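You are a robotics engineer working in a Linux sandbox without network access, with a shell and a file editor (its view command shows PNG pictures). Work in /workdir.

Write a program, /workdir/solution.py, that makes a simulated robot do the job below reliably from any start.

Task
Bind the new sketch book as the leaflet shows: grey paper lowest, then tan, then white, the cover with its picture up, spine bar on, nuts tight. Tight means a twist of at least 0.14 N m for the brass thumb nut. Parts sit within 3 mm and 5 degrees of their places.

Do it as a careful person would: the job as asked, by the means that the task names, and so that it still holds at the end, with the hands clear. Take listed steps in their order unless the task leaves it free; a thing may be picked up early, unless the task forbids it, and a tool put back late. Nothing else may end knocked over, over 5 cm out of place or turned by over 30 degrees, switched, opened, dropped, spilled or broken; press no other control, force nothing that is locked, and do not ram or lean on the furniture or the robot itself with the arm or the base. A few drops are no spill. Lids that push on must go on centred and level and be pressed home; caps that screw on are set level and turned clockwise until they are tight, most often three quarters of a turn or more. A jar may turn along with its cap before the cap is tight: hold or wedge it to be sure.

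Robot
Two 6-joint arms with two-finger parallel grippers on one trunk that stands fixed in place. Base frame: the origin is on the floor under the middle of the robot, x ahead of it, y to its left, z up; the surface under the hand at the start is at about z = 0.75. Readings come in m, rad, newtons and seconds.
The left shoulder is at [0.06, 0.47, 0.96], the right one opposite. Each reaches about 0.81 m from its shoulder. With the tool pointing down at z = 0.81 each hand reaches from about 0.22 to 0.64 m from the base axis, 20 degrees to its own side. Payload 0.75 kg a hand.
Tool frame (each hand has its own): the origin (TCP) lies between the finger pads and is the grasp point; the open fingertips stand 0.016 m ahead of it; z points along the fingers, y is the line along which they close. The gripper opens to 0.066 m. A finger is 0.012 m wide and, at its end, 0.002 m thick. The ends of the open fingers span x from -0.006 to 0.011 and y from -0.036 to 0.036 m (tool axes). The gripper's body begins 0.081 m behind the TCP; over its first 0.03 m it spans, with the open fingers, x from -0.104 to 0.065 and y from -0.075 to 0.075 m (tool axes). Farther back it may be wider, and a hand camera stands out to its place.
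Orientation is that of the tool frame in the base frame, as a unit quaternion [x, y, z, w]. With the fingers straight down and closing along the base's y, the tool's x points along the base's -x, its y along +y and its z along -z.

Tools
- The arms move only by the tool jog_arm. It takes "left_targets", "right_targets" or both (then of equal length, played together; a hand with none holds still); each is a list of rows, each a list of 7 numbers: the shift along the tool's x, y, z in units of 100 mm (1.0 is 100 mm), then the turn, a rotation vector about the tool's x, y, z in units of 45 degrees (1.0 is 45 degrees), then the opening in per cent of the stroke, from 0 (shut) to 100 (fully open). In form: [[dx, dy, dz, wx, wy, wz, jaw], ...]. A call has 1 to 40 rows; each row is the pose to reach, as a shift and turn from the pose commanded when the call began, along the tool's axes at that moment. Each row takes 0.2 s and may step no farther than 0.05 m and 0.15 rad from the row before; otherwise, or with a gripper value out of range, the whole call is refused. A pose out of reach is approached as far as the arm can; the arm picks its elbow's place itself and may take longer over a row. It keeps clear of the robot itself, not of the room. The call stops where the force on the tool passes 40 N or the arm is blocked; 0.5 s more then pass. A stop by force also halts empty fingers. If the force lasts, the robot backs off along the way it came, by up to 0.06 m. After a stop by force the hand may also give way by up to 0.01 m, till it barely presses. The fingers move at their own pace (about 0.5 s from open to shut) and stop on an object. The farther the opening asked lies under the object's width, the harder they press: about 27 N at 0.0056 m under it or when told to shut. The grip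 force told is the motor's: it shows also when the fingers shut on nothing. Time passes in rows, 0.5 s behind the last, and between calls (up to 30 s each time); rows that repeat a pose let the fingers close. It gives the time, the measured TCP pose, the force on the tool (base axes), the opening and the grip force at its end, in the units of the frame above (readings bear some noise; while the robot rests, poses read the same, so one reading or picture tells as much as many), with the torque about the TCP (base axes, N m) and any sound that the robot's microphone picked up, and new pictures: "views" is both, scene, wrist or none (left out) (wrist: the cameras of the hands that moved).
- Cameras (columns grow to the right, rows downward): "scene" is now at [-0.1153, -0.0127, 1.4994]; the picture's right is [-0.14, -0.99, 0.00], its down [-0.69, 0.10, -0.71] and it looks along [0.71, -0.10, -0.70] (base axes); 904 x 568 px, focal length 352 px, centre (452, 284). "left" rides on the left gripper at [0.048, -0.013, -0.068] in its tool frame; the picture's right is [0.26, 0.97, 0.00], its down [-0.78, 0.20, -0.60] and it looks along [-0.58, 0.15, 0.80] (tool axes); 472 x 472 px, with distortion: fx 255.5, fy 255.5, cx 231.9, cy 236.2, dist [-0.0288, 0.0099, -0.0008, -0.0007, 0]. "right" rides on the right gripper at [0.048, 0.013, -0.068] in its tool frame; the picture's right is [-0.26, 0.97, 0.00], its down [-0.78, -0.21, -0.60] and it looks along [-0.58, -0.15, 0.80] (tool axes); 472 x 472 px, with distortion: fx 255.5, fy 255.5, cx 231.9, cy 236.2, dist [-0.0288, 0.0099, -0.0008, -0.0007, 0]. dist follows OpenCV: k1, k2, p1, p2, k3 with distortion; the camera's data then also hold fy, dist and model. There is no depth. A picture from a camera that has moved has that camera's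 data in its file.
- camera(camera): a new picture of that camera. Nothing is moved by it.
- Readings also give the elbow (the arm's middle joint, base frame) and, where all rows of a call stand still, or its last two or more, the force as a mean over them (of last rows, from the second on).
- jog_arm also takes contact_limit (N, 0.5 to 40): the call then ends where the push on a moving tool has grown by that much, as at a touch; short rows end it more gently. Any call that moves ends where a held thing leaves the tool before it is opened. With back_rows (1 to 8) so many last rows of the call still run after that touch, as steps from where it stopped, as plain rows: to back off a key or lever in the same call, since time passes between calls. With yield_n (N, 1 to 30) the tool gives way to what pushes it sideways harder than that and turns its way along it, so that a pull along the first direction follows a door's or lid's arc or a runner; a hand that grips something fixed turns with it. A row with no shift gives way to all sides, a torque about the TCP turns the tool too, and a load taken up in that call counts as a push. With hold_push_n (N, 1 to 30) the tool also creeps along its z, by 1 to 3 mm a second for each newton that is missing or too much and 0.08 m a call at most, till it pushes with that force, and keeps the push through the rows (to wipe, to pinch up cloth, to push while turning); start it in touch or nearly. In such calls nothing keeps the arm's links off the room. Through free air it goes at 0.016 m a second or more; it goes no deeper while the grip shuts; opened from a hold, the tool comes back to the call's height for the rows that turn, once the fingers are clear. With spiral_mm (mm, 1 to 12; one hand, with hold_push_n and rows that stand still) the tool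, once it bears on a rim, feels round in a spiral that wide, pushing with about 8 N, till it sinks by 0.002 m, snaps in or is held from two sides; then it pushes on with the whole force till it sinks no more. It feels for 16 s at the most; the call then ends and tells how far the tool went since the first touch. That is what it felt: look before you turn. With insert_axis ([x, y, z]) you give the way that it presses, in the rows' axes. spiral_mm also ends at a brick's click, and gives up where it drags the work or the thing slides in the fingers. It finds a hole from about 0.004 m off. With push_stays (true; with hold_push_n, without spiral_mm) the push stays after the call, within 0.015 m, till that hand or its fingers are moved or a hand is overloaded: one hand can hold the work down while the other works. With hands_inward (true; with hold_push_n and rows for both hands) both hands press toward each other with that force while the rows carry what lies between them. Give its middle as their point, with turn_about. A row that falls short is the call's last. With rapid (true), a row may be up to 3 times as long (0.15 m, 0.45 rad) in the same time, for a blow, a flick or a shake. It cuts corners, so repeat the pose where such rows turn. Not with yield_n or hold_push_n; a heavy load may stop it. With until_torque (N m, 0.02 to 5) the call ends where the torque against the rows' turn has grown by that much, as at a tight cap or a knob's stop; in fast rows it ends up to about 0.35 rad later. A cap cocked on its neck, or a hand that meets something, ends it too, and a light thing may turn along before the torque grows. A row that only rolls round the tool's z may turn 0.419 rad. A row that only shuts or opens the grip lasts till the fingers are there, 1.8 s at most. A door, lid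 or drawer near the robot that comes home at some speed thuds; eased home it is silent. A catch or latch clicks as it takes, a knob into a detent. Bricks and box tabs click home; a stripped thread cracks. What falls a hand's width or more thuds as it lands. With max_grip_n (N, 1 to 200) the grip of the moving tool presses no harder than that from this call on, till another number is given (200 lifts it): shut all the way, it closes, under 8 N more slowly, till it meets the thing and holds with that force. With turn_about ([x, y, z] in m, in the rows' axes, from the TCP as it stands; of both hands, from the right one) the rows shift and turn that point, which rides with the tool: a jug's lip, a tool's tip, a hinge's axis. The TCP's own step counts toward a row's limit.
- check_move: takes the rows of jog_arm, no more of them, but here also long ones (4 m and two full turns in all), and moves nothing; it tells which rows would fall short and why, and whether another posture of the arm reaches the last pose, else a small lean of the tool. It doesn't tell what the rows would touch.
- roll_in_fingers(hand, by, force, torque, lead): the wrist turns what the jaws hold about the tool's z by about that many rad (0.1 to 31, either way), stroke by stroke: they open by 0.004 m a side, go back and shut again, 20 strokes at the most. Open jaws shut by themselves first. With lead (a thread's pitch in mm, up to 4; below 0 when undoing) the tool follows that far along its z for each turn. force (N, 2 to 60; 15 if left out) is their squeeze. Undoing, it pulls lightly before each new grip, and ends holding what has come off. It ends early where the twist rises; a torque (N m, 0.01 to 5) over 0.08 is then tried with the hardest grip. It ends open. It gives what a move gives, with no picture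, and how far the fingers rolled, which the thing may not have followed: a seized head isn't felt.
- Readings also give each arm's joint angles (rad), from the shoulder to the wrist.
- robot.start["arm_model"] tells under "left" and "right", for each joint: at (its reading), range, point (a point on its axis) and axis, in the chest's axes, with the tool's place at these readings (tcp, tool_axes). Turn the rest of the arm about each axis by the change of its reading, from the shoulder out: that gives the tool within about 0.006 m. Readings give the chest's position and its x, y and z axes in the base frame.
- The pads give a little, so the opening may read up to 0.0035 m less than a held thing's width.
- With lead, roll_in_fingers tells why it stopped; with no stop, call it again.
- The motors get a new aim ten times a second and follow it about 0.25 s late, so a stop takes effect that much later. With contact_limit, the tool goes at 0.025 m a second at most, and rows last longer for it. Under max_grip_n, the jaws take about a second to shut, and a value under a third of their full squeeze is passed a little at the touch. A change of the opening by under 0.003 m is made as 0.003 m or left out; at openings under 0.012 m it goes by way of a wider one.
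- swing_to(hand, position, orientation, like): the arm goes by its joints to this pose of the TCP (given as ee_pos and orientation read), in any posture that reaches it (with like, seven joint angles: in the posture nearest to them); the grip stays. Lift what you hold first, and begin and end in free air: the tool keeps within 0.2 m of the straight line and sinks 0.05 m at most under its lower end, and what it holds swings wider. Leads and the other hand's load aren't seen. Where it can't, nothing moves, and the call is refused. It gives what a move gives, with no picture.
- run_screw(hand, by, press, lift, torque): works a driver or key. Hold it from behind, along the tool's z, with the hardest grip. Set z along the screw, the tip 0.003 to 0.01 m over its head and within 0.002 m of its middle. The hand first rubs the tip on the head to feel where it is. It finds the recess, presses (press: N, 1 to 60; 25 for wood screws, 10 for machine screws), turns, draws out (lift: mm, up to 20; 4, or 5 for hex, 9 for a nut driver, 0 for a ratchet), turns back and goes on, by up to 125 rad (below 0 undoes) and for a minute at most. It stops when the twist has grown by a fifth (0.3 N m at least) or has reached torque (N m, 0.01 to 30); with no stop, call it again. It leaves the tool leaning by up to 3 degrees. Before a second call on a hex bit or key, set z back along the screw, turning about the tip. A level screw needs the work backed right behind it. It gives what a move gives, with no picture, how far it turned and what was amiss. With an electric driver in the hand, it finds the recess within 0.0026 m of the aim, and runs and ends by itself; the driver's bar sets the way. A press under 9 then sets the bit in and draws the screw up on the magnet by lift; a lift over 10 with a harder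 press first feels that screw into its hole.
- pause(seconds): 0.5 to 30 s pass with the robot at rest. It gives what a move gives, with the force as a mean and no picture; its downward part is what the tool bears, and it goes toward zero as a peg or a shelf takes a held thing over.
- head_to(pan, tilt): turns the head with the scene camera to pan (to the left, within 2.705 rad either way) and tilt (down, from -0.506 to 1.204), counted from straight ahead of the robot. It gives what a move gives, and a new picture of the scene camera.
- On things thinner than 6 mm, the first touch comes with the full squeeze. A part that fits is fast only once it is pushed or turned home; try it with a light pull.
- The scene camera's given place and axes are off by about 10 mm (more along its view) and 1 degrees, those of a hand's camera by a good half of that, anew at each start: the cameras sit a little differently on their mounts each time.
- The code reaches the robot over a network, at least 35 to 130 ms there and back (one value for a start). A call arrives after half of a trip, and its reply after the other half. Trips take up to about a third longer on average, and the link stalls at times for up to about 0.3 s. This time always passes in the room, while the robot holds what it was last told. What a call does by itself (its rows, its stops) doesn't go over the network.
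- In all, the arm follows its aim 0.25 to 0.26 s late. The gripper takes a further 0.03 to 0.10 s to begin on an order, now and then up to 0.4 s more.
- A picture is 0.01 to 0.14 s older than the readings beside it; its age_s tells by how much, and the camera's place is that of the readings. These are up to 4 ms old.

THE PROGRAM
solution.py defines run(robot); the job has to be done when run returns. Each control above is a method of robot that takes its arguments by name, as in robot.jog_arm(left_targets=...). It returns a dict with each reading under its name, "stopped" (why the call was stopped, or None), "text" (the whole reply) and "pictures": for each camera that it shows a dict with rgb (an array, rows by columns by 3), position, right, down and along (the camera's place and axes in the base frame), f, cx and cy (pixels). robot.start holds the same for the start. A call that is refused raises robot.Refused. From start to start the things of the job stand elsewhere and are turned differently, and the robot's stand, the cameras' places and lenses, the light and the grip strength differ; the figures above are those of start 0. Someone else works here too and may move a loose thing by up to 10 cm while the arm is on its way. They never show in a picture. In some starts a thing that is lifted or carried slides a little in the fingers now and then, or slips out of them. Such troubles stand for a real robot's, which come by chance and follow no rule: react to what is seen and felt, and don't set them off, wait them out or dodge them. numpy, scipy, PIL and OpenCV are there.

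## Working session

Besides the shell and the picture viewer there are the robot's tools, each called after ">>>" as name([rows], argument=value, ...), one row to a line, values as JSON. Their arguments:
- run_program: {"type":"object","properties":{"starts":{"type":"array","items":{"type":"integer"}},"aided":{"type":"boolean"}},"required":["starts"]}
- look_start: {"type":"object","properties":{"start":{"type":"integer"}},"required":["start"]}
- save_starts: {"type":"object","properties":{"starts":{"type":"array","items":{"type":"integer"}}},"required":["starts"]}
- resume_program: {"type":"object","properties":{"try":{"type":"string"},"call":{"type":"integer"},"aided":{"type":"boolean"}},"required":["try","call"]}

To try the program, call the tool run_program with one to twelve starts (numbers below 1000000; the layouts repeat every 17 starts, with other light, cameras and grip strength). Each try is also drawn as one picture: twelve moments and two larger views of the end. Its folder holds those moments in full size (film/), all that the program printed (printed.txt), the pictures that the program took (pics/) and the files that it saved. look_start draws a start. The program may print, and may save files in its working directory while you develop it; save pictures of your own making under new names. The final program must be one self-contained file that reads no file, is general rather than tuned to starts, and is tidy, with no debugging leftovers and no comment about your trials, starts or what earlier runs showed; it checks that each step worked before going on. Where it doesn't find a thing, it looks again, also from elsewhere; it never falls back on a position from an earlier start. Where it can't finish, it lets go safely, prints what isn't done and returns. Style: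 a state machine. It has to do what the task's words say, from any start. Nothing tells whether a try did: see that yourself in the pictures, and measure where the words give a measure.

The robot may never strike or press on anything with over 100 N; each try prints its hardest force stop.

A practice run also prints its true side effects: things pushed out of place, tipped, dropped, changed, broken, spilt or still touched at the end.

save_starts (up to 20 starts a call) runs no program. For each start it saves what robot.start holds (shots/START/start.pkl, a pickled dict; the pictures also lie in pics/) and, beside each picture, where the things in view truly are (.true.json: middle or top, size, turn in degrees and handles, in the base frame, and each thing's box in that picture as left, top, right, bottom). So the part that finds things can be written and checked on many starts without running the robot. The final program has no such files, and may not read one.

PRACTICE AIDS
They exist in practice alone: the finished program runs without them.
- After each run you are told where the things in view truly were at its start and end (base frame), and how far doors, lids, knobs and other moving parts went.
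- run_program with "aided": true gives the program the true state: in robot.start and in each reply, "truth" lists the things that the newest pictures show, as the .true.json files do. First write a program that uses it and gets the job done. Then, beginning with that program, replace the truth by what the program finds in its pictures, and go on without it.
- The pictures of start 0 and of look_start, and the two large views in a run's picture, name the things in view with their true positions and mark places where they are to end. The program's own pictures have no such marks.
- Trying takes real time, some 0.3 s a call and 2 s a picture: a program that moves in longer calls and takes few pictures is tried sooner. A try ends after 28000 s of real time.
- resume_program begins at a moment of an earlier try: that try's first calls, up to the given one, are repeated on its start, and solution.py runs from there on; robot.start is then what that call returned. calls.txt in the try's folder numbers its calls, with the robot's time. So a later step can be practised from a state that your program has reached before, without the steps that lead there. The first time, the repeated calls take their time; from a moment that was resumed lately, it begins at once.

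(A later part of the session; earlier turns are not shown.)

```bash
cd /workdir && cat src/h_job.py
```

```text
# ------------------------------------------------------------------ the job

TABLE_HEIGHT = 0.75
TRAVEL_X, TRAVEL_Z = 0.08, 0.11
HEAD_POSES = ((0.0, 0.9), (-0.15, 0.8), (0.15, 1.0))
WATCH = shifted(0.005, 0.085, 0.14) @ turned(Z, -90) @ turned(Y, -15) @ DOWN       # the left hand over the posts
SIDE_VIEW = shifted(-0.002, 0.155, 0.085) @ turned(Z, -90) @ turned(Y, -20) @ DOWN
LOOKOUTS = ((-0.13, 0.20, 0.22, 0), (0, 0.22, 0.22, 0), (-0.02, 0.11, 0.15, -40), (-0.08, 0.36, 0.22, 0),
            (-0.12, 0.06, 0.22, -60), (0.08, 0.32, 0.20, -20), (0.06, 0.10, 0.17, -70), (-0.05, 0.30, 0.25, 90))
CLEARINGS = ((-0.09, 0.24), (-0.08, 0.17), (-0.02, 0.255), (0.06, 0.24))
OVER_BOOK = shifted(z=0.11) @ turned(X, -40)      # a plate on its way to the posts
FINGERTIPS = shifted(-0.0043, 0, -0.016)      # the tool's pose from the middle of its fingertips
THREAD_TILT = 10                  # of a plate on the posts, which keeps the gripper's body off the board
LIFT = 0.265                      # takes a plate over its neighbours even if it has slid down in the fingers
NUT_OPENING, STROKE_OPENING, BAR_OPENING = 0.034, 0.030, 0.042
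NUT_WIDTH, THREAD_PITCH, GRIP_Z, HOVER = 0.0198, 0.0008, 0.0588, 0.022
BOOK_PLAY = 0.0025                # how far the book may slide out of its jig before it is drawn back
STAY, PRESS = (0.5, 0.8), (1.15, 1.3)    # for Hand.lean_down
LONG_STROKE, HARD_STROKE = 5.4, 1.8      # rad
TIGHT_TWIST, FULL_TWIST = 0.17, 0.25     # readings, which include some 0.03 N m of the wrist's friction
MOST_STATES, MOST_TROUBLES, MOST_STROKES = 400, 25, 16


class Job(Bench):
    """The state machine. Each state is a method that returns the next one, or raises Trouble."""

    def __init__(self, robot):
        super().__init__()
        self.link = Link(robot)
        self.left, self.right = Hand(self.link, "left"), Hand(self.link, "right")
        self.surveyed = False
        self.held = None           # the tool's pose in the frame of what it holds
        self.loose = None          # the pose of the thing that is to be picked up
        self.strokes = Counter()   # post -> hard strokes made on its nut
        self.troubles = 0

    @property
    def carrier(self):
        """The hand whose turn it is."""
        return self.right if self.part in PLATES else self.left

    @property
    def change(self):
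        """From -1 to 1 and different after each trouble, so that no try is repeated exactly."""
        return math.sin(2 * self.troubles)

    @property
    def slid(self):
        """Whether a plate is so far from its place in the fingers that the gripper's motor could meet those in the rack."""
        return self.part in PLATES and norm((self.held - self.part.hold)[:2, 3]) > 0.018

    def run(self):
        state = self.find_board
        for count in itertools.count():
            say('==', state.__name__); save_state(self, state.__name__)
            try:
                state = state()
            except Trouble as trouble:
                print(f"{state.__name__}: {trouble}")
                say('TROUBLE', trouble)
                self.troubles += 1
                state = self.recover
            if state is None or debug_stop(state):
                return
            if count > MOST_STATES or self.troubles > MOST_TROUBLES:
                state = self.give_up

    # ---- the left hand's ways

    def travel(self, T, opening=0):
        """Takes the left hand to T. It turns and changes its opening where it is clear of the book and the leaflet."""
        hand = self.left
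        up, over = (shifted(z=max(0, TRAVEL_Z - U[2, 3])) @ U for U in (hand.tool, T))
        start, end = (shifted(min(0, TRAVEL_X - U[0, 3])) @ U for U in (up, over))
        if norm(start - hand.tool) > 0.01:
            hand.withdraw(up, start, step=0.025)
        hand.opening = opening
        hand.swing(end)
        if norm(end - T) > 0:
            hand.move(over, T, step=0.025)

    def watch_from(self, T):
        """Takes the open left hand to T, unless it is there."""
        if norm(to_twist(inv(self.left.tool) @ T)) > 0.02:
            self.travel(T, STROKE)
            self.left.settle(T, 0.003)

    def lookouts(self):
        """Pictures of the board from one place after another."""
        for x, y, z, way in LOOKOUTS:
            self.travel(self.left.within_reach(shifted(x, y, z) @ turned(Z, way) @ DOWN), STROKE)
            yield self.bearings(self.left, 2000)

    def choose(self, options, width, but=None, onward=()):
        """The cheapest of (cost, pose) options at which the left hand has room, also on its way there and on; or None."""
        hand, obstacles = self.left, self.obstacles(but)
        for _, wanted in sorted(options, key=lambda option: option[0]):
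            if hand.stretch(wanted) < REACH:
                T = self.off_ground(wanted, width)
                way = (T, T @ shifted(z=-0.035), shifted(z=0.035) @ T, *(shift @ T for shift in onward))
                if norm(T - wanted) < 0.006 and all(hand.fits(U, obstacles, width) for U in way):
                    return T
        return None

    def nudge(self, start, way, but=None):
        """Moves the left hand's shut fingertips from a point along a way, flat side first. Returns whether they had room."""
        hand = self.left
        poses = (pose(start) @ turned(Z, hand.outwards(start) + turn) @ turned(Y, -pitch) @ turned(Z, roll) @ DOWN @ FINGERTIPS
                 for pitch in range(0, 51, 5) for turn in range(-60, 61, 10) for roll in range(-160, 181, 20))
        options = ((lean(T @ DOWN) - 30 * abs(T[:2, 1] @ unit(way[:2])), T) for T in poses)
        T = self.choose(options, 0, but, [shifted(*s * way[:2]) for s in (0.3, 0.6, 1)])
        if T is None:
            return False
        self.travel(T @ shifted(z=-0.03))
        self.bearings(hand, 1000)
        hand.move(T, step=0.01)
        hand.settle(T, 0.0015)
        hand.move(pose(way) @ T, step=0.004)
        hand.withdraw(hand.tool @ shifted(z=-0.03))
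        return True

    # ---- states: getting to know the place

    def find_board(self):
        self.surveyed = False
        for hand, side in ((self.left, 1), (self.right, -1)):
            hand.start_afresh()
            hand.withdraw(shifted(z=max(0, 1.06 - hand.tool[2, 3])) @ hand.tool, step=0.035)
            hand.opening = STROKE
            hand.go([hand.solve(shifted(0.32, 0.58 * side, 1.06) @ DOWN)])
        pan, tilt = HEAD_POSES[self.troubles % len(HEAD_POSES)]
        self.link.call("head_to", pan=pan, tilt=tilt)
        view = self.link.view("scene")
        guess = shifted(0.475, 0, TABLE_HEIGHT - TABLE_Z)
        fit = find(view, BOARD + self.stack[-1:], placed(guess, SURROUNDINGS + self.stack[:-1]), guess,
                   spread([0.05, 0.07, 0.01], [1, 1, 4]), 8000, 3)
        if fit.share < 0.45:
            raise Trouble("the board with the jig isn't found")
        eye = view.pose[:3, 3]
        middle = eye + rot(np.cross(fit.place[:3, 2], Z)) @ (fit.place[:3, 3] - eye)
        for hand in (self.left, self.right):
            hand.board = level(pose(middle, fit.place[:3, :3]), TABLE_HEIGHT - TABLE_Z)
            if not hand.learn_seat(hand.look(), [block((-2, 2), (-2, 2), (-0.1, TABLE_Z), TABLE.colour)]):
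                raise Trouble(f"the {hand.side} camera doesn't see its fingers")
        return self.survey

    def survey(self):
        """Lets each hand learn its errors from several pictures of the board."""
        rounds = {self.right: (shifted(-0.14, -0.14, 0.28) @ turned(Y, -15),
                               shifted(-0.12, -0.12, 0.28) @ turned(Z, 50) @ turned(Y, -10), shifted(-0.14, -0.27, 0.28)),
                  self.left: (shifted(-0.13, 0.20, 0.22), shifted(0, 0.22, 0.22), shifted(-0.02, 0.11, 0.15) @ turned(Z, -40))}
        for hand, poses in rounds.items():
            seen = 0
            for T in poses:
                hand.move(hand.within_reach(T @ DOWN))
                self.bearings(hand, 4000)
                seen += not hand.lost
            if seen < 2:
                raise Trouble(f"the {hand.side} camera doesn't find the board")
        return self.study_rack if len(self.rack) == len(PLATES) else self.take_up

    def study_rack(self):
        hand = self.right
        for x, y, z in ((-0.14, -0.27, 0.28), (-0.17, -0.29, 0.25), (-0.17, -0.24, 0.25)):
            hand.move(hand.within_reach(shifted(x, y, z) @ DOWN))
            rack = read_rack(self.bearings(hand, 4000), BOARD + SURROUNDINGS)
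            if rack:
                self.rack = rack
                return self.take_up
        raise Trouble("the papers and the cover aren't told apart in the rack")

    def take_up(self):
        """Takes the work up with empty hands, by what is left to do."""
        self.surveyed = True
        if self.part is None:
            return self.check_posts
        return self.take_plate if self.part.name in self.rack else self.check_part

    # ---- states: the papers and the cover

    def grasp_plate(self, place):
        hand, part = self.right, self.part
        hand.move(place @ part.hold, step=0.015)
        hand.settle(place @ part.hold, 0.002)
        hand.grip(0)
        say('width', hand.width, self.link.now['right_finger_force'])
        if not hand.holds(part.size[2]):
            raise Trouble(f"the {part.name} isn't between the fingers")
        self.held = inv(place) @ hand.tool

    def take_plate(self):
        """Lifts the next plate out of the rack."""
        hand, part = self.right, self.part
        self.watch_from(WATCH)
        before = self.rack[part.name] @ part.hold @ shifted(z=-0.05)
        above = hand.solve(shifted(z=0.10) @ before, WRIST_UP)
        if above is None:
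            raise Trouble(f"the {part.name} is out of reach")
        hand.opening = 0.030
        hand.go([above])
        hand.move(before)
        hand.settle(before, 0.003)
        view = self.bearings(hand, 2000, landmarks=self.rack_solids())
        for play, samples in ((RACK_PLAY, 600), (spread([0.015, 0.003, 0.004], [2, 2, 2]), 5000)):
            fit = find(view, [part.solid], self.scenery(but=part), self.rack[part.name], play, samples)
            if fit.share > 0.6:
                break
        say('in rack', tw(inv(self.rack[part.name]) @ fit.place), round(fit.share, 2))
        if hand.lost or fit.share < 0.4:
            raise Trouble(f"the {part.name} isn't seen in the rack")
        self.grasp_plate(fit.place)
        hand.move(shifted(z=0.04) @ fit.place @ part.hold, step=0.01)
        hand.move(shifted(z=LIFT) @ fit.place @ part.hold, step=0.025)
        if not hand.holds(part.size[2]):
            raise Trouble(f"the {part.name} has left the fingers")
        return self.carry_plate

    def retake_plate(self):
        """Takes a plate again that hangs on the tip of a post, with its near edge in the air."""
        hand = self.right
        before = self.loose @ self.part.hold @ shifted(z=-0.045)
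        hand.opening = 0.015
        hand.move(shifted(z=0.05) @ before, before)
        hand.settle(before, 0.0015)
        self.grasp_plate(self.loose)
        return self.thread_part

    def regrip_plate(self):
        """Stands a plate that has slid on the board beside the book, and moves the loosened fingers back to their place."""
        hand, standing = self.right, shifted(-0.01, 0, -RACK_Z) @ self.part.in_rack(-0.14)
        above = shifted(z=0.065) @ standing
        hand.move(OVER_BOOK @ self.held, above @ self.held, shifted(z=0.02) @ standing @ self.held, step=0.02)
        self.watch_part(wide=True)
        hand.lower(shifted(z=-0.001) @ standing @ self.held, 0.002)
        hand.grip(0.012)
        self.grasp_plate(standing)
        hand.move(above @ self.held, OVER_BOOK @ self.held, step=0.02)
        return self.bring_plate

    def watch_part(self, wide=False):
        """The pose of the held plate or bar as the left hand's camera sees it. It may have slid in the fingers."""
        hand, part = self.carrier, self.part
        if not hand.holds(part.size[1 if part is BAR else 2]):
            raise Trouble(f"the {part.name} has left the fingers")
        guess, fingers = hand.tool @ inv(self.held), placed(hand.tool, Finger.pair(hand.width))
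        view = self.bearings(self.left, 600 * (hand is self.left), fingers + [part.solid.at(guess)])
        guess, fingers = hand.tool @ inv(self.held), placed(hand.tool, Finger.pair(hand.width))
        search = functools.partial(find, view, [part.solid], self.scenery(but=part) + fingers)
        fit = Fit(guess) if wide else search(guess, spread(0.002, 1))
        for slide, turn, samples in ((0.012, 8, 12000), (0.03, 12, 30000)):
            if fit.share < 0.6:
                rough = search(guess, adjoint(self.held) @ spread([slide, 0.003, slide], [2.5, turn, 2.5]), samples)
                hole_by_hole = [search(rough.place @ shifted(x), spread(0.003, 1.5)) for x in POST_X]
                fit = max(fit, rough, *hole_by_hole, key=lambda fit: fit.share * fit.count)
                say('in hand', tw(inv(guess) @ fit.place), round(fit.share, 2), ((inv(fit.place) @ hand.tool)[:3, 3] * 1000).round(1))
        if fit.share < 0.5:
            raise Trouble(f"the {part.name} isn't seen in the hand")
        self.held = inv(fit.place) @ hand.tool
        return fit.place

    def carry_plate(self):
        self.rack.pop(self.part.name, None)
        self.find_book(self.bearings(self.left))
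        self.right.move(shifted(-0.01, -0.12, LIFT) @ turned(X, -70) @ self.held, OVER_BOOK @ self.held, step=0.025)
        return self.bring_plate

    def bring_plate(self):
        self.watch_part(wide=True)
        if self.slid:
            return self.regrip_plate
        self.right.move(self.book @ shifted(0, 0.05, 0.085) @ turned(X, -15) @ self.held, step=0.015)
        return self.thread_part

    def thread_part(self):
        """Steers the three holes onto the posts. Where the part stays on their tips, it tries a little to the side."""
        hand, aside, stalls = self.carrier, np.zeros(3), 0
        tilt, aim = turned(X, 0 if self.part is BAR else -THREAD_TILT), 0.005
        for _ in range(40):
            holes = apply(inv(self.book) @ self.watch_part(), np.outer(POST_X, X)) - [[x, POST_Y, TIP_Z] for x in POST_X]
            high = holes[:, 2].max()
            say('holes', (holes * 1000).round(1).tolist(), 'aim', round(aim * 1000, 1), 'aside', (aside * 1000).round(1), self.link.now[hand.side + '_wrist_force'])
            if high < -0.005:
                return self.release_bar if self.part is BAR else self.release_plate
            if self.slid:
                raise Trouble(f"the {self.part.name} has slid in the fingers, or the board has moved")
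            if aim < -0.003 and high > -0.002:
                stalls += 1
                aside = rot(Z * 2.4 * stalls) @ X * 0.0008 * math.sqrt(stalls // 2)
            miss = norm((holes - aside)[:, :2], axis=1).max()
            if miss < 0.0015 or high < -0.002:
                aim = max(high - 0.005, -0.008)
< truncated lines 292-463 >
...X, slant) @ DOWN @ shifted(-0.003, 0, -0.012)

    def sight_nut(self):
        """Corrects the loose nut's pose by a picture. Returns whether it shows there."""
        fit = find_nut(self.bearings(self.left, 1000), self.scenery(), self.loose, samples=300)
        say('nut', tw(inv(self.loose) @ fit.place), round(fit.share, 2))
        if fit.share > 0.45:
            self.loose = fit.place
        return fit.share > 0.45

    def take_nut(self):
        """Grasps the nut. Where there is little room the fingers take it aslant, and it is set down in the open first."""
        hand = self.left
        for opening, slants in ((NUT_OPENING, [0]), (NUT_WIDTH + 0.008, range(-24, 25, 8))):
            grasp = self.choose(self.nut_grasps(slants), opening, self.loose[:3, 3])
            if grasp is not None:
                break
        else:
            return self.rake_nut
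        self.travel(grasp @ shifted(z=-0.03), opening)
        hold = inv(self.loose) @ grasp
        for back in (0.008, 0):
            if not self.sight_nut() and self.hidden(self.loose[:3, 3], hand.camera[:3, 3]) < 0.3:
                raise Trouble("the nut isn't where it was seen")
            hand.move(self.loose @ hold @ shifted(z=-back), step=0.012)
        hand.settle(self.loose @ hold, 0.0013, 5)
        hand.grip(0)
        say('width', hand.width)
        if not hand.holds(NUT_WIDTH):
            raise Trouble("the nut isn't between the fingers")
        self.sight_nut()
        self.held = inv(self.loose) @ hand.tool
        say('in hand', tw(inv(hold) @ self.held), (inv(self.held)[:3, 3] * 1000).round(1), 'pitch', round(lean(hand.tool @ DOWN)))
        del self.spots[0]
        return self.carry_nut if lean(self.loose) < 10 and abs(hold[2, 1]) < 0.1 else self.right_nut

    def rake_nut(self):
        """Rakes a nut out of a corner where it can't be grasped, with the shut fingertips behind it."""
        middle = self.loose[:3, 3]
        ring = np.array([rot(Z * degrees * DEG) @ X for degrees in range(0, 360, 10)])

        def blocked(way):
            swept = np.vstack([middle + s * way + r * ring for s, r in ((0.25, 0.009), (0.5, 0.011), (0.75, 0.015), (1, 0.02))])
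            return np.mean(ground(self.obstacles(middle), swept[:, :2]) > middle[2])

        ways = sorted(0.06 * ring, key=lambda way: 2 * blocked(way) + self.left.stretch(pose(middle + way) @ DOWN))
        if any(self.nudge(middle - 0.35 * way - 0.002 * Z, way, middle) for way in ways[:6]):
            raise Trouble("a nut had to be raked out of a corner")
        raise Trouble("the hand has no room to take a nut")

    def right_nut(self):
        """Sets the nut down in the open, as nearly upright as the wrist can turn it."""
        hand, options = self.left, []
        for (x, y), turn, pitch in itertools.product(CLEARINGS, range(-150, 151, 30), range(-40, 39, 2)):
            spot = np.array([x, y, 0])
            T = pose(spot) @ turned(Z, hand.outwards(spot) + turn) @ turned(Y, pitch) @ DOWN @ shifted(z=-0.012)
            nut = T @ inv(self.held)
            lowest = min(solid.at(nut).lowest() for solid in NUT)
            crowded = any(norm(p[:2] - spot[:2]) < 0.06 for p in self.spots)
            cost = lean(nut) + 0.03 * abs(turn) + 2 * CLEARINGS.index((x, y)) + 100 * crowded
            options.append((cost, shifted(z=0.0005 - lowest) @ T))
        T = self.choose(options, NUT_OPENING)
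        if T is None:
            raise Trouble("the hand has no room to set a nut down")
        self.travel(shifted(z=0.025) @ T)
        self.bearings(hand, 1000, placed(hand.tool @ inv(self.held), NUT))
        if not hand.holds(NUT_WIDTH):
            raise Trouble("the nut has left the fingers")
        hand.move(shifted(z=0.005) @ T, step=0.01)
        hand.settle(T, 0.0015, 5)
        self.spots.insert(0, (hand.tool @ inv(self.held))[:3, 3])
        say('set down', tw(hand.tool @ inv(self.held)), 'lean', lean(hand.tool @ inv(self.held)))
        hand.grip(NUT_OPENING)
        self.held = None
        hand.withdraw(hand.tool @ shifted(z=-0.03), step=0.012)
        return self.study_nut

    def carry_nut(self):
        hand = self.left
        hold = turned(Z, -heading(self.held @ DOWN)) @ self.held
        for x, turn in itertools.product(sorted(self.free_posts, reverse=True), (0, 150)):
            above = self.on_post(x, ON_TIP_Z + HOVER)
            way = turned(Z, hand.outwards(above[:3, 3]) + turn - heading(self.book))
            T = above @ way @ hold
            if hand.stretch(T) < REACH + 0.004 and hand.solve(T) is not None:
                self.post, self.held = x, way @ hold
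                self.travel(T)
                return self.seat_nut
        return self.right_nut

    def watch_held_nut(self):
        """A picture and the held nut's pose in it. It may have slid in the fingers."""
        hand = self.left
        if not hand.holds(NUT_WIDTH):
            raise Trouble("the nut has left the fingers")
        view = self.bearings(hand, 400, placed(hand.tool @ inv(self.held), NUT))
        guess = hand.tool @ inv(self.held)
        fit = find(view, NUT, self.scenery(), guess, spread([0.0015, 0.0015, 0.001], 0), 300, 3)
        say('   slid', tw(inv(guess) @ fit.place), round(fit.share, 2))
        if fit.share < 0.55:
            sigma = adjoint(self.held) @ spread([0.003, 0.0005, 0.003], [2, 12, 0])
            wide = find(view, NUT, self.scenery(), guess, sigma, 3000, 3)
            say('   slid wide', tw(inv(guess) @ wide.place), round(wide.share, 2))
            fit = wide if wide.share > fit.share + 0.15 else fit
        if fit.share < 0.4:
            raise Trouble("the nut isn't seen in the fingers")
        self.held = inv(fit.place) @ hand.tool
        return view, fit.place

    def seat_nut(self):
        """Steers the nut onto the tip of its post. A picture tells less of its miss along the line of sight than across it."""
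        hand, aim, presses = self.left, 0.008, 0
        view, nut = self.watch_held_nut()
        self.find_posts(view, placed(nut, NUT))
        for _ in range(18):
            hand.move(self.on_post(self.post, ON_TIP_Z + aim) @ self.held, step=0.008)
            view, nut = self.watch_held_nut()
            miss, sight = (nut - self.on_post(self.post, ON_TIP_Z))[:3, 3], unit((nut - view.pose)[:3, 3])
            say('nut-post', (miss * 1000).round(1), 'aim', aim * 1000, self.link.now['left_wrist_force'], 'across %.1f along %.1f' % (norm(np.cross(miss, sight)) * 1000, miss @ sight * 1000))
            presses += aim < 0
            if aim < 0 and math.hypot(norm(np.cross(miss, sight)), miss @ sight / 2) < min(0.0015 + 0.0001 * presses, 0.0022):
                self.heights[self.post], self.held = ON_TIP_Z, None
                self.leave_nut()
                return self.turn_nut
            stuck = aim < 0 and presses % 3 == 0
            aim = -0.002 if not stuck and norm(miss[:2]) < (0.004 if miss[2] < 0.003 else 0.0015) else 0.008
        raise Trouble("the nut doesn't go onto its post")

    # ---- states: screwing a nut down

    def leave_nut(self):
        self.left.grip(STROKE_OPENING, 2)
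        self.left.withdraw(self.left.tool @ shifted(z=self.left.tool[2, 3] - 0.086), step=0.012)

    def watch_screwed_nut(self):
        """Measures where the book lies. Returns the pose of the nut on its post."""
        hand, height = self.left, self.heights[self.post]
        view, nut = hand.look(), placed(self.on_post(self.post, height), NUT)
        hand.learn_place(view, BOARD, SURROUNDINGS + self.movable() + nut, 400)
        self.find_book(view, nut, play=0)
        seen = nut_on_post(view, self.scenery(), self.on_post(self.post, height), 0.0015, 0.3)
        if seen is None:
            raise Trouble("the nut isn't seen on its post")
        sight = seen[:3, 3] - view.pose[:3, 3]
        say('nut on post', ((seen[:3, 3] + sight * (height - seen[2, 3]) / sight[2]) * 1000).round(1), 0)
        return pose(sight * (height - seen[2, 3]) / sight[2]) @ seen

    def grip_nut(self, roll, squeeze, inside):
        """Turns the open hand back to a roll and takes the nut again, so far inside the pads.

        Until it is surely on the thread, the nut is pressed onto its post.
        """
        hand, height = self.left, self.heights[self.post]
        fresh = height > ON_TIP_Z - THREAD_PITCH
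        T = self.over_nut(self.on_post(self.post, height), 0.070)
        if lean(inv(T) @ hand.tool) > 2 or norm((T - hand.tool)[:3, 3]) > 0.01:
            hand.swing(T)
        hand.roll(roll - hand.angles[5])
        T = self.over_nut(self.watch_screwed_nut(), max(GRIP_Z, height - 0.003))
        hand.lower(shifted(y=0.0007) @ T @ turned(Z, heading(inv(T) @ hand.tool)) @ shifted(-inside), 0.0011 if fresh else 0.0015)
        report(self, 'low')
        hand.opening = NUT_WIDTH - squeeze
        hand.lean_down(*STAY, rows=2)
        if not hand.holds(NUT_WIDTH, 0.002):
            raise Trouble("the nut on the post isn't between the fingers")
        if fresh:
            hand.lean_down(*PRESS)
        elif self.book[1, 3] < -BOOK_PLAY:
            hand.move(shifted(y=-self.book[1, 3]) @ hand.tool, step=0.005)
            hand.lean_down(*STAY)
            self.book[1, 3] = 0
        report(self, 'shut')

    def turn_nut(self):
        """One long stroke with a light grip. The last one ends short of where the nut bears on the bar."""
        hand = self.left
        left_over = (self.heights[self.post] - SEATED_Z) / THREAD_PITCH * 2 * math.pi
        if left_over < HARD_STROKE / 3:
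            return self.tighten_nut
        stroke = min(LONG_STROKE, left_over)
        self.grip_nut(-stroke / 2, 0.003, 0.001)
        start = hand.angles[5]  # dev
        hand.roll(stroke, 0.3)
        self.heights[self.post] -= stroke / (2 * math.pi) * THREAD_PITCH
        report(self, 'turned %.2f firm 0 height %.1f' % (hand.angles[5] - start, self.heights[self.post] * 1000))
        self.leave_nut()
        return self.turn_nut

    def tighten_nut(self):
        """Turns the nut on in small steps with the hardest grip, until the twist is full or the stroke is over.

        A hand that leans also works against the post, which adds to the reading.
        """
        hand, twists = self.left, [0]
        self.grip_nut(-HARD_STROKE / 2, 0.0073, 0.003)
        self.strokes[self.post] += 1
        excess = 0.002 * lean(hand.tool @ DOWN)
        full, tight = FULL_TWIST + 2 * excess, max(TIGHT_TWIST, 0.22 - 0.01 * self.strokes[self.post]) + excess
        while hand.holds(NUT_WIDTH, 0.002) and twists[-1] < full and hand.angles[5] < HARD_STROKE / 2 and len(twists) < 30:
            hand.roll(np.clip((full + 0.03 - twists[-1]) / 2, 0.04, 0.1))
            twists.append(hand.twist)
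        report(self, 'turned %.2f firm %d height %.1f' % (hand.angles[5] + 0.9, max(twists) > tight, self.heights[self.post] * 1000))
        say('   twists', np.round(twists, 2).tolist())
        self.leave_nut()
        self.firm[self.post] += int(max(twists) > tight)
        return self.check_posts

    def check_posts(self):
        """Looks from the side which posts bear a nut and how far down it is, and picks what to do next.

        Once all nuts are on, each is tightened again, since its neighbours may have relieved it.
        """
        hand, self.post = self.left, None
        self.travel(self.book @ shifted(y=0.008 * self.change) @ SIDE_VIEW, STROKE)
        view = self.bearings(hand, 1500)
        self.find_book(view)
        reckoned, self.heights = self.heights, {}
        for x in POST_X:
            nut = nut_on_post(view, self.scenery(), self.on_post(x, (SEATED_Z + ON_TIP_Z) / 2), 0.0007, 0.45)
            if nut is not None and nut[2, 3] > reckoned.get(x, 0) + 0.0009 + 0.0001 * self.strokes[x]:
                self.heights[x], self.firm[x] = nut[2, 3], 0
            elif nut is not None or self.firm[x]:
                self.heights[x] = reckoned[x]
        say('on posts', self.heights, dict(self.firm), dict(self.strokes))
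        due = [x for x in self.heights if self.firm[x] < (1 if self.free_posts else 2)]
        if not due and not self.free_posts and self.book[1, 3] < -BOOK_PLAY and self.firm[0] < 4:
            due = [0]
        if not due:
            return self.find_nuts if self.free_posts else self.finish
        self.post = min(due, key=lambda x: (self.firm[x], -x))
        if self.strokes[self.post] >= MOST_STROKES:
            return self.give_up
        self.travel(self.over_nut(self.on_post(self.post, self.heights[self.post]), 0.070), STROKE_OPENING)
        return self.turn_nut

    # ---- states: the end, and mishaps

    def finish(self):
        self.travel(shifted(-0.1, 0.25, 0.25) @ DOWN, STROKE)
        print("The sketch book is bound.")

    def recover(self):
        """Goes on after a trouble, by what the hand holds and whether the hands still know where the board is."""
        if not self.surveyed:
            return self.find_board
        hand, part = self.carrier, self.part
        hand.doubt_board(0.002)
        if self.held is not None and hand.holds(part.size[1 if part is BAR else 2] if part else NUT_WIDTH):
            if part is None and norm((hand.tool @ inv(self.held) - self.on_post(self.post or 0, ON_TIP_Z))[:3, 3]) > 0.004:
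                return self.right_nut
            if part:
                hand.withdraw(shifted(z=0.03) @ hand.tool, step=0.01)
                return self.carry_bar if part is BAR else self.bring_plate
        if self.held is not None or hand.opening < STROKE:
            self.let_go(hand)
        return self.find_board if max(self.left.lost, self.right.lost) > 2 else self.take_up

    def let_go(self, hand):
        """Opens the hand where it is and draws it back."""
        self.held = None
        hand.grip(max(hand.opening, min(STROKE, hand.width + 0.012)))
        hand.withdraw(hand.tool @ shifted(z=-0.05), step=0.015)

    def give_up(self):
        """Lowers what is held onto what lies under it, lets go and tells what isn't done."""
        hand = self.carrier
        try:
            if self.held is not None:
                solids = placed(hand.tool @ inv(self.held), [self.part.solid] if self.part else NUT)
                points = np.vstack([solid.outline(-Z)[0] for solid in solids] + [apply(hand.tool, hand_skin(hand.width))])
                gap = (points[:, 2] - np.maximum(ground(self.scenery(), points[:, :2]), TABLE_Z)).min()
                hand.move(shifted(z=min(0, 0.001 - gap)) @ hand.tool, step=0.01)
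            if self.surveyed:
                self.let_go(hand)
                hand.withdraw(shifted(z=0.08) @ hand.tool)
        except Trouble as trouble:
            print(f"give_up: {trouble}")
        missing = [f"the {part.name} isn't on" for part in PARTS[len(self.stack) - 1:]]
        print("Not done: " + ", ".join(missing + [f"{sum(not self.firm[x] for x in POST_X)} of the nuts aren't tight."]))


def run(robot):
    Job(robot).run()
```

```bash
cd /workdir && cat src/e_hand.py src/g_bench.py
```

```text
# ------------------------------------------------------------------ the arms

UPPER_ARM, FOREARM, WRIST = np.array([0.05955, 0, 0.3]), 0.3, 0.1998
LOW = np.array([-3.0, -1.78, 0.06, -3.0, -1.80, -3.0])
HIGH = np.array([3.0, 1.20, 3.05, 3.0, 2.15, 3.0])
ADAPTATION = np.array([0.3, 0.5, 0.5, 0.2, 0.2, 0.2])
REACH = 0.588      # from the shoulder to the wrist, short of the stretched arm
STROKE = 0.066
DOWN = turned(Y, 180)
WRIST_DOWN = np.array([0, 0, 1.5, 0, 1.5, 0])            # the posture for work from above
WRIST_UP = np.array([0.8, 0, 2.5, 1.0, -0.6, -0.6])      # the right arm's posture with a plate


class Trouble(Exception):
    """A step didn't work."""


def forward(q):
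    """The tool's pose from the shoulder."""
    upper = rot(Z * q[0]) @ rot(Y * q[1])
    fore = upper @ rot(Y * q[2])
    R = fore @ rot(Z * q[3]) @ rot(Y * q[4]) @ rot(Z * q[5])
    return pose(upper @ UPPER_ARM + fore[:, 2] * FOREARM + R[:, 2] * WRIST, R)


def backward(T, near):
    """The joint angles for a pose from the shoulder, elbow up, or None."""
    w = T[:3, 3] - T[:3, 2] * WRIST
    upper, kink = norm(UPPER_ARM), math.atan2(UPPER_ARM[0], UPPER_ARM[2])
    cosine = (w @ w - upper ** 2 - FOREARM ** 2) / (2 * upper * FOREARM)
    if abs(cosine) > 0.995:
        return None
    bend = math.acos(cosine)
    waist = math.atan2(w[1], w[0])
    lift = (math.atan2(norm(w[:2]), w[2]) - kink
            - math.atan2(FOREARM * math.sin(bend), upper + FOREARM * cosine))
    M = (rot(Z * waist) @ rot(Y * (lift + bend + kink))).T @ T[:3, :3]
    both = [np.array([waist, lift, bend + kink, math.atan2(s * M[1, 2], s * M[0, 2]),
                      s * math.acos(np.clip(M[2, 2], -1, 1)), math.atan2(s * M[2, 1], -s * M[2, 0])])
            for s in (1, -1)]
    return min(both, key=lambda q: np.abs(q - near)[:5].sum())


def loads(q):
    """Lever arms of the arm's weight at the shoulder, the elbow and the wrist."""
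    wrist = forward(q)[:2, 2] @ [math.cos(q[0]), math.sin(q[0])]
    elbow = 0.3 * math.sin(q[1] + q[2]) + 0.06 * wrist
    return np.array([0.474 * math.sin(q[1] + 0.196) + elbow, elbow, wrist])


def dead_band(q):
    """By how much a resting joint's command exceeds its reading: the middle and half the width."""
    shoulder, elbow, _ = loads(q)
    return (np.array([0, -0.037 * shoulder - 0.003, -0.017 * elbow, 0, 0, 0]),
            np.array([0.0025, 0.005 + 0.024 * abs(shoulder), 0.003 + 0.008 * abs(elbow), 0.002, 0.003, 0.003]))


def between(A, B, step, turn):
    """Poses along the straight way from A to B, without A."""
    twist = to_twist(inv(A) @ B)
    n = max(1, math.ceil(max(norm(twist[:3]) / step, norm(twist[3:]) / turn)))
    return [A @ from_twist(twist * k / n) for k in range(1, n + 1)]


class Link:
    """The robot with its newest readings."""

    def __init__(self, robot):
        self.robot, self.now = robot, dict(robot.start)

    def call(self, name, **arguments):
        try:
            reply = getattr(self.robot, name)(**arguments)
        except self.robot.Refused as refusal:
            raise Trouble(f"{name} was refused: {refusal}")
        self.now.update(reply)
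        return reply

    def view(self, camera):
        return View(self.call("camera", camera=camera)["pictures"][camera])


class Hand:
    """One arm. It is moved in the board's frame and learns its own errors from its camera.

    The errors are a Kalman filter's state: the joints' offsets, their sag, the
    board's place and the camera's seat.
    """
    JOINTS, SAG, BOARD, SEAT = slice(0, 6), slice(6, 9), slice(9, 15), slice(15, 21)

    def __init__(self, link, side):
        self.link, self.side = link, side
        s = 1 if side == "left" else -1
        self.signs = np.array([-s, 1, 1, -s, 1, -s])
        self.shoulder = shifted(0.06, 0.47 * s, 0.96)
        along, right = np.array([-0.5764, 0.153 * s, 0.8027]), np.array([0.2562 * s, 0.9666, 0])
        self.seat = pose((0.0476, -0.0127 * s, -0.068), upright(np.c_[right, np.cross(along, right), along]))
        self.opening = self.width       # what the fingers are told with every move
        self.forget_command()
        self.start_afresh()

    def start_afresh(self):
        self.board, self.errors = np.eye(4), np.zeros(21)
        self.lost = 0                   # pictures in a row in which it hasn't found the board
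        self.doubt = np.diag(np.r_[np.array([0.5, 0.7, 0.7, 1.2, 1.2, 3.5, 0.5, 0.5, 0.3]) * DEG,
                                   0.015, 0.015, 0.003, np.array([0.15, 0.15, 1.2]) * DEG,
                                   0.004, 0.004, 0.006, np.full(3, 0.35 * DEG)] ** 2)

    # ---- where it is

    @property
    def angles(self):
        return np.array(self.link.now[self.side + "_joint angles"])[[0, 1, 3, 4, 5, 6]] * self.signs

    @property
    def width(self):
        return self.link.now[self.side + "_grip_width"]

    @property
    def jaw(self):
        return float(np.clip(self.opening / STROKE * 100, 0, 100))

    def holds(self, width, within=0.003):
        return self.link.now[self.side + "_finger_force"] > 3 and abs(self.width + 0.0007 - width) < min(within, width * 0.6)

    @property
    def twist(self):
        """The torque with which the tool turns something clockwise."""
        return -self.tool[:3, 2] @ self.link.now[self.side + "_torque"]

    def bent(self, q, errors):
        return errors[self.JOINTS] + np.insert(errors[self.SAG] * loads(q), [0, 2, 3], 0)

    def root(self, errors):
        return inv(self.board @ from_twist(errors[self.BOARD])) @ self.shoulder

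    def tool_at(self, q, errors):
        return self.root(errors) @ forward(q + self.bent(q, errors))

    @property
    def tool(self):
        return self.tool_at(self.angles, self.errors)

    @property
    def mount(self):
        return self.seat @ from_twist(self.errors[self.SEAT])

    @property
    def camera(self):
        return self.tool @ self.mount

    def solve(self, T, near=WRIST_DOWN, roll=None):
        """The readings at which the tool truly has the pose T (but for its roll, if given), or None."""
        q = backward(inv(self.root(self.errors)) @ T, near)
        if q is None:
            return None
        q = q - self.bent(q, self.errors)
        q[5] = (q[5] + math.pi) % (2 * math.pi) - math.pi if roll is None else roll
        return q if (q > LOW).all() and (q < HIGH).all() else None

    def stretch(self, T):
        """How far the wrist is from the shoulder with the tool at T."""
        return norm(T[:3, 3] - T[:3, 2] * WRIST - self.root(self.errors)[:3, 3])

    def within_reach(self, T):
        """The pose T, leaning back towards the shoulder as far as the arm needs."""
        axis = unit(np.cross(T[:3, 3] - self.root(self.errors)[:3, 3], Z))
        leaning = (pose(T[:3, 3], rot(axis * degrees * DEG) @ T[:3, :3]) for degrees in range(45))
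        return next((U for U in leaning if self.stretch(U) < REACH), T)

    def outwards(self, place):
        """The heading from the shoulder to a place, in degrees."""
        x, y = place[:2] - self.root(self.errors)[:2, 3]
        return math.atan2(y, x) / DEG

    def fits(self, T, obstacles, width, room=0.0015):
        """Whether the arm reaches T from above and the hand has room there."""
        q = self.solve(T)
        if self.stretch(T) > REACH or q is None or np.minimum(q - LOW, HIGH - q)[3:].min() < 0.3:
            return False
        points = apply(T, hand_skin(width))
        return all(solid.distance(points).min() > room for solid in obstacles)

    # ---- what it sees

    def look(self):
        view = self.link.view(self.side)
        view.pose = self.camera
        for finger in placed(inv(self.mount), Finger.pair(self.width)):
            corners = finger.corners[:, :2] / np.maximum(finger.corners[:, 2:], 0.004) * view.focal + view.centre
            tip = corners[:2].mean(0)
            outline = np.vstack([corners, tip + 4 * (corners[[2, 5]] - tip)])
            cv2.fillConvexPoly(view.mask, cv2.convexHull(outline.astype(np.int32)), 1)
        view.mask = cv2.dilate(view.mask, np.ones((9, 9), np.uint8))
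        return view

    def _slopes(self, predict):
        T = predict(self.errors)
        return T, np.array([to_twist(inv(T) @ predict(self.errors + 1e-5 * e)) / 1e-5 for e in np.eye(21)]).T

    def _learn(self, view, model, others, predict, samples, least):
        """Locates a model whose pose in the camera's frame depends on the errors, and updates these."""
        guess, J = self._slopes(predict)
        noise = spread(0.0003, 0.05) ** 2
        fit = locate(view, model, others, guess, np.linalg.cholesky(2 * J @ self.doubt @ J.T + 5 * noise), samples)
        if fit.share < least or fit.count < 40:
            return None
        before, information = self.errors.copy(), fit.information @ inv(np.eye(6) + noise @ fit.information)
        for _ in range(2):
            T, J = self._slopes(predict)
            doubt = inv(inv(self.doubt) + J.T @ information @ J)
            miss = to_twist(inv(T) @ fit.place) + J @ (self.errors - before)
            self.errors = before + doubt @ J.T @ information @ miss
        self.doubt = doubt
        return fit

    def learn_seat(self, view, scenery):
        """Finds the camera's seat from the fingers' edges."""
        mask, view.mask = view.mask, np.zeros_like(view.mask)
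        fit = self._learn(view, Finger.pair(self.width), placed(inv(view.pose), scenery),
                          lambda errors: inv(self.seat @ from_twist(errors[self.SEAT])), 3000, 0.6)
        view.mask = mask
        return fit is not None

    def learn_place(self, view, model, scenery, samples=600):
        """Finds the hand's true pose from a picture of things whose place on the board is known."""
        q, camera, doubt = self.angles, view.pose, self.doubt.copy()

        def predict(errors):
            return inv(self.tool_at(q, errors) @ self.seat @ from_twist(errors[self.SEAT])) @ camera

        for samples, least in ((samples, 0.4), (4000, 0.55)):
            fit = self._learn(view, placed(inv(camera), model), placed(inv(camera), scenery), predict, samples, least)
            if fit:
                view.pose, self.lost = camera @ inv(fit.place), 0
                return
            self.doubt_board(0.01)
        self.doubt = doubt
        self.lost += 1

    def doubt_board(self, shift):
        """Allows for the loose board having been pushed."""
        self.doubt[self.BOARD, self.BOARD] += np.diag([shift, shift, 0, 0, 0, 2 * shift]) ** 2

    # ---- how it moves

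    def play(self, commands):
        """Sends joint commands as rows. Returns why the move was stopped, or None."""
        path = [self.command]
        for q in commands:
            for n in itertools.count(1):
                leg = np.linspace(path[-1], q, n + 1)
                steps = np.array([to_twist(inv(forward(a)) @ forward(b)) for a, b in zip(leg, leg[1:])])
                if max(norm(steps[:, :3], axis=1).max() / 0.045, norm(steps[:, 3:], axis=1).max() / 0.135,
                       np.abs(leg[1] - leg[0]).max() / 0.2) <= 1:
                    break
            path += list(leg[1:])
        for first in range(1, len(path), 40):
            chunk, back = path[first:first + 40], inv(forward(self.command))
            rows = [[*map(float, to_twist(back @ forward(q)) * np.repeat([10, 4 / math.pi], 3)), self.jaw]
                    for q in chunk]
            stopped = self.link.call("jog_arm", **{self.side + "_targets": rows})["stopped"]
            self.doubt[self.JOINTS, self.JOINTS] += np.diag(np.minimum(np.abs(chunk[-1] - self.command), 0.1) * 0.02) ** 2
            self.command = chunk[-1]
            if stopped:
                self.forget_command()
                return stopped
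        return None

    def forget_command(self):
        """Reckons the robot's command anew from the readings, after the robot has changed it by itself."""
        self.command = self.angles + dead_band(self.angles)[0]
        self.long_moves = 0
        self.slack = np.zeros((2, 6))      # what each joint needs beyond its dead band, going down and going up

    def drive(self, path):
        """Goes through joint angles, with each command set beyond the joint's friction."""
        travel = np.ptp([self.angles, *path], axis=0)
        self.slack *= np.exp(-travel / 0.3)
        commands, last, lead, way = [], self.angles, self.command - self.angles, np.zeros(6, int)
        for q in path:
            moves = np.abs(q - last) > 0.0014
            way = np.where(moves, np.sign(q - last), way).astype(int)
            middle, half = dead_band(q)
            lead = np.where(way == 0, lead, middle + way * half + np.where(way > 0, *self.slack[::-1]))
            last = np.where(moves, q, last)
            commands.append(last + lead)
        stopped = self.play(commands)
        if stopped:
            return stopped
        short = (last - self.angles) * (way != 0)
        if np.abs(short).max() > 0.1:
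            self.forget_command()
        elif travel.max() > 0.15:
            self.long_moves += 1
            drift = short * max(0.15, 1 / (self.long_moves + 0.3))
            self.command, short = self.command - drift, short - drift
        self.slack = np.clip(self.slack + short * np.where([way < 0, way > 0], ADAPTATION, 0.2), -0.015, 0.015)
        return None

    def plan(self, poses, step, whole=True):
        path = [self.angles]
        for here, goal in zip([self.tool, *poses], poses):
            for T in between(here, goal, step, step * 3.3):
                q = self.solve(T, path[-1])
                if q is None and whole:
                    raise Trouble(f"the {self.side} hand can't reach {np.round(T[:3, 3], 3)}")
                path += [] if q is None else [q]
        return path[1:]

    def swing(self, T):
        """Moves the tool straight to T, while the last joint takes the way that its range leaves."""
        here, path, end = self.tool, [self.angles], self.solve(T)
        if end is None:
            raise Trouble(f"the {self.side} hand can't reach {np.round(T[:3, 3], 3)}")
        bend = unit(np.cross(here[:3, 2], T[:3, 2])) * math.acos(np.clip(here[:3, 2] @ T[:3, 2], -1, 1))
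        way = T[:3, 3] - here[:3, 3]
        n = math.ceil(max(norm(way) / 0.035, (norm(bend) + abs(end[5] - path[0][5])) / 0.12, 1))
        for s in np.arange(1, n + 1) / n:
            U = pose(here[:3, 3] + s * way, rot(s * bend) @ here[:3, :3])
            q = self.solve(U, WRIST_DOWN, (1 - s) * path[0][5] + s * end[5])
            path += [] if q is None else [q]
        self.go(path[1:])

    def go(self, path):
        stopped = self.drive(path)
        if stopped:
            raise Trouble(f"the {self.side} arm was stopped: {stopped}")

    def move(self, *poses, step=0.035):
        """Moves the tool along straight lines through poses."""
        self.go(self.plan(poses, step))

    def withdraw(self, *poses, step=0.02):
        """As move, but only as far as the arm reaches."""
        self.go(self.plan(poses, step, whole=False))

    def settle(self, T, within=0.001, tries=3):
        """Corrects the pose until the tool is at T."""
        for _ in range(tries):
            miss = to_twist(inv(self.tool) @ T)
            if norm(miss[:3]) < within and norm(miss[3:]) < 8 * within:
                return
            self.move(T, step=0.01)

    def lower(self, T, within, tries=4):
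        """Comes down to T and corrects the pose sideways, but never upwards."""
        for _ in range(tries):
            self.move(shifted(z=np.clip(self.tool[2, 3] - T[2, 3], -0.002, 0)) @ T, step=0.008)
            miss = (self.tool - T)[:3, 3]
            if norm(miss[:2]) < within and -0.004 < miss[2] < 0.002:
                return

    def lean_down(self, shoulder, elbow, rows=1):
        """Sets the commands of two resting joints, in halves of their dead bands, so that the hand doesn't creep upwards."""
        command, (middle, half) = self.command.copy(), dead_band(self.angles)
        command[1:3] = (self.angles + middle)[1:3] + half[1:3] * [shoulder, elbow]
        self.play([command] * rows)

    def roll(self, angle, step=0.4):
        """Turns the last joint alone."""
        n = math.ceil(abs(angle) / step)
        rows = [[0, 0, 0, 0, 0, float(angle * k / n * 4 / math.pi), self.jaw] for k in range(1, n + 1)]
        self.command = self.command + [0, 0, 0, 0, 0, angle]
        if self.link.call("jog_arm", **{self.side + "_targets": rows})["stopped"]:
            self.forget_command()

    def grip(self, opening, rows=3):
        self.opening = opening
        self.play([self.command] * rows)


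# ------------------------------------------------------------------ the work

SEATED_Z, ON_TIP_Z = 0.0596, 0.0643    # of a nut's middle, when it is about to bear on the bar and when it is just set on


class Bench:
    """What is known of the work: where things are, and how far the book has got."""

    def __init__(self):
        self.book = np.eye(4)      # the back cover's pose
        self.rack = {part.name: part.in_rack(y) for part, y in zip(PLATES, SLOTS_Y)}    # the plates that stand there
        self.stack = [BACK_COVER]  # the book's parts so far, lowest first, in the book's frame
        self.spots = []            # where loose nuts were last seen
        self.heights = {}          # posts that bear a nut: x -> the nut's height
        self.firm = Counter()      # post -> strokes in which its nut has taken the full twist
        self.post = None           # the post that is being worked on

    @property
    def part(self):
        """The flat part that comes next; None when all are on."""
        return (*PARTS, None)[len(self.stack) - 1]

    @property
    def stack_z(self):
        return BACK_Z + sum(part.size[2] for part in PARTS[:len(self.stack) - 1])

    @property
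    def free_posts(self):
        return [x for x in POST_X if x not in self.heights]

    def on_post(self, x, height):
        return self.book @ shifted(x, POST_Y, height)

    # ---- solids in the book's frame

    def tips(self):
        return posts(max(self.stack_z, TIP_Z - 0.012), TIP_Z - 0.0005, self.free_posts)

    def picture(self):
        """The cover's picture, once the cover lies on the book."""
        return [PICTURE.at(cover.place @ inv(COVER.solid.place)) for cover in self.stack[len(PLATES):len(PLATES) + 1]]

    def nuts(self):
        """The nuts on the posts that aren't being worked on."""
        return [solid.at(shifted(x, POST_Y, z)) for x, z in self.heights.items() if x != self.post for solid in NUT]

    def surface(self):
        """What shows of the book from above and can't swivel on the posts unseen."""
        return self.stack[-1:] + self.tips() + (self.picture() if self.part else self.nuts())

    # ---- solids in the board's frame

    def rack_solids(self, but=None):
        return [part.solid.at(self.rack[part.name]) for part in PLATES if part.name in self.rack and part is not but]

    def movable(self, but=None):
        book = self.stack + self.picture() + posts(BACK_Z, TIP_Z - 0.001) + self.nuts()
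        return placed(self.book, book) + self.rack_solids(but)

    def scenery(self, but=None):
        return BOARD + SURROUNDINGS + self.movable(but)

    def obstacles(self, but=None):
        """The scenery with the loose nuts, but for the one at a place."""
        others = [p for p in self.spots if but is None or norm(p[:2] - but[:2]) > 0.015]
        return self.scenery() + [Solid(pose(p), (0.022, 0.022, 0.022), BRASS, True) for p in others]

    def off_ground(self, T, width, gap=0.002):
        """The tool's pose T, raised as far as the fingertips need to stay off what is under them."""
        tips = apply(T, np.vstack([finger.corners[:2] for w in (width, min(width, 0.02)) for finger in Finger.pair(w)]))
        return shifted(z=max(0, (ground(self.scenery(), tips[:, :2]) + gap - tips[:, 2]).max())) @ T

    def hidden(self, spot, eye):
        """The share of a nut at a spot that the scenery hides from an eye."""
        rays = spot + 0.009 * np.array([X, -X, Y, -Y]) - 0.002 * Z - eye
        return np.mean(cast(placed(pose(-eye), self.scenery()), rays, Z)[0] < 1)

    # ---- measuring; `extra` are further solids in the picture

    def bearings(self, hand, samples=600, extra=(), landmarks=()):
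        """A picture from a hand, which also corrects the hand's idea of where it is."""
        view = hand.look()
        hand.learn_place(view, BOARD + placed(self.book, self.surface()) + list(landmarks),
                         SURROUNDINGS + self.movable() + list(extra), samples)
        say('   not placed') if hand.lost else None
        return view

    def loose_nuts(self, view):
        """Where a picture shows nuts that aren't on the posts."""
        return [p for p in spot_nuts(view, self.scenery())
                if all(norm(p[:2] - self.on_post(x, 0)[:2, 3]) > (0.011 if x in self.heights else 0.005) for x in POST_X)]

    def find_book(self, view, extra=(), play=1.0):
        """Measures the book's pose by its top and its posts. But for some play, the jig lets it slide along y only."""
        others = BOARD + SURROUNDINGS + self.rack_solids() + placed(self.book, self.stack[:-1]) + list(extra)
        fits = []
        for doubt, samples in ((0.002, 600), (0.015, 3000)):
            sigma = adjoint(shifted(0, POST_Y)) @ spread([0.001 * play, doubt, 0], [0, 0, 0.5 * play])
            fits.append(find(view, self.surface(), others, self.book, sigma, samples))
            if fits[-1].share > 0.6:
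                break
        fit = max(fits, key=lambda fit: fit.merit)
        if fit.share > 0.3:
            self.book = fit.place
        say('book', tw(self.book), round(fit.share, 2))

    def find_posts(self, view, extra=()):
        """Refines the book's pose by the tips of its posts."""
        others = BOARD + SURROUNDINGS + placed(self.book, self.stack) + list(extra)
        sigma = adjoint(shifted(0, POST_Y)) @ spread([0.0007, 0.001, 0], [0, 0, 0.4])
        fit = find(view, self.tips(), others, self.book, sigma, 300, 3)
        if fit.share > 0.4:
            self.book = fit.place
        say('posts', tw(self.book), round(fit.share, 2))
```

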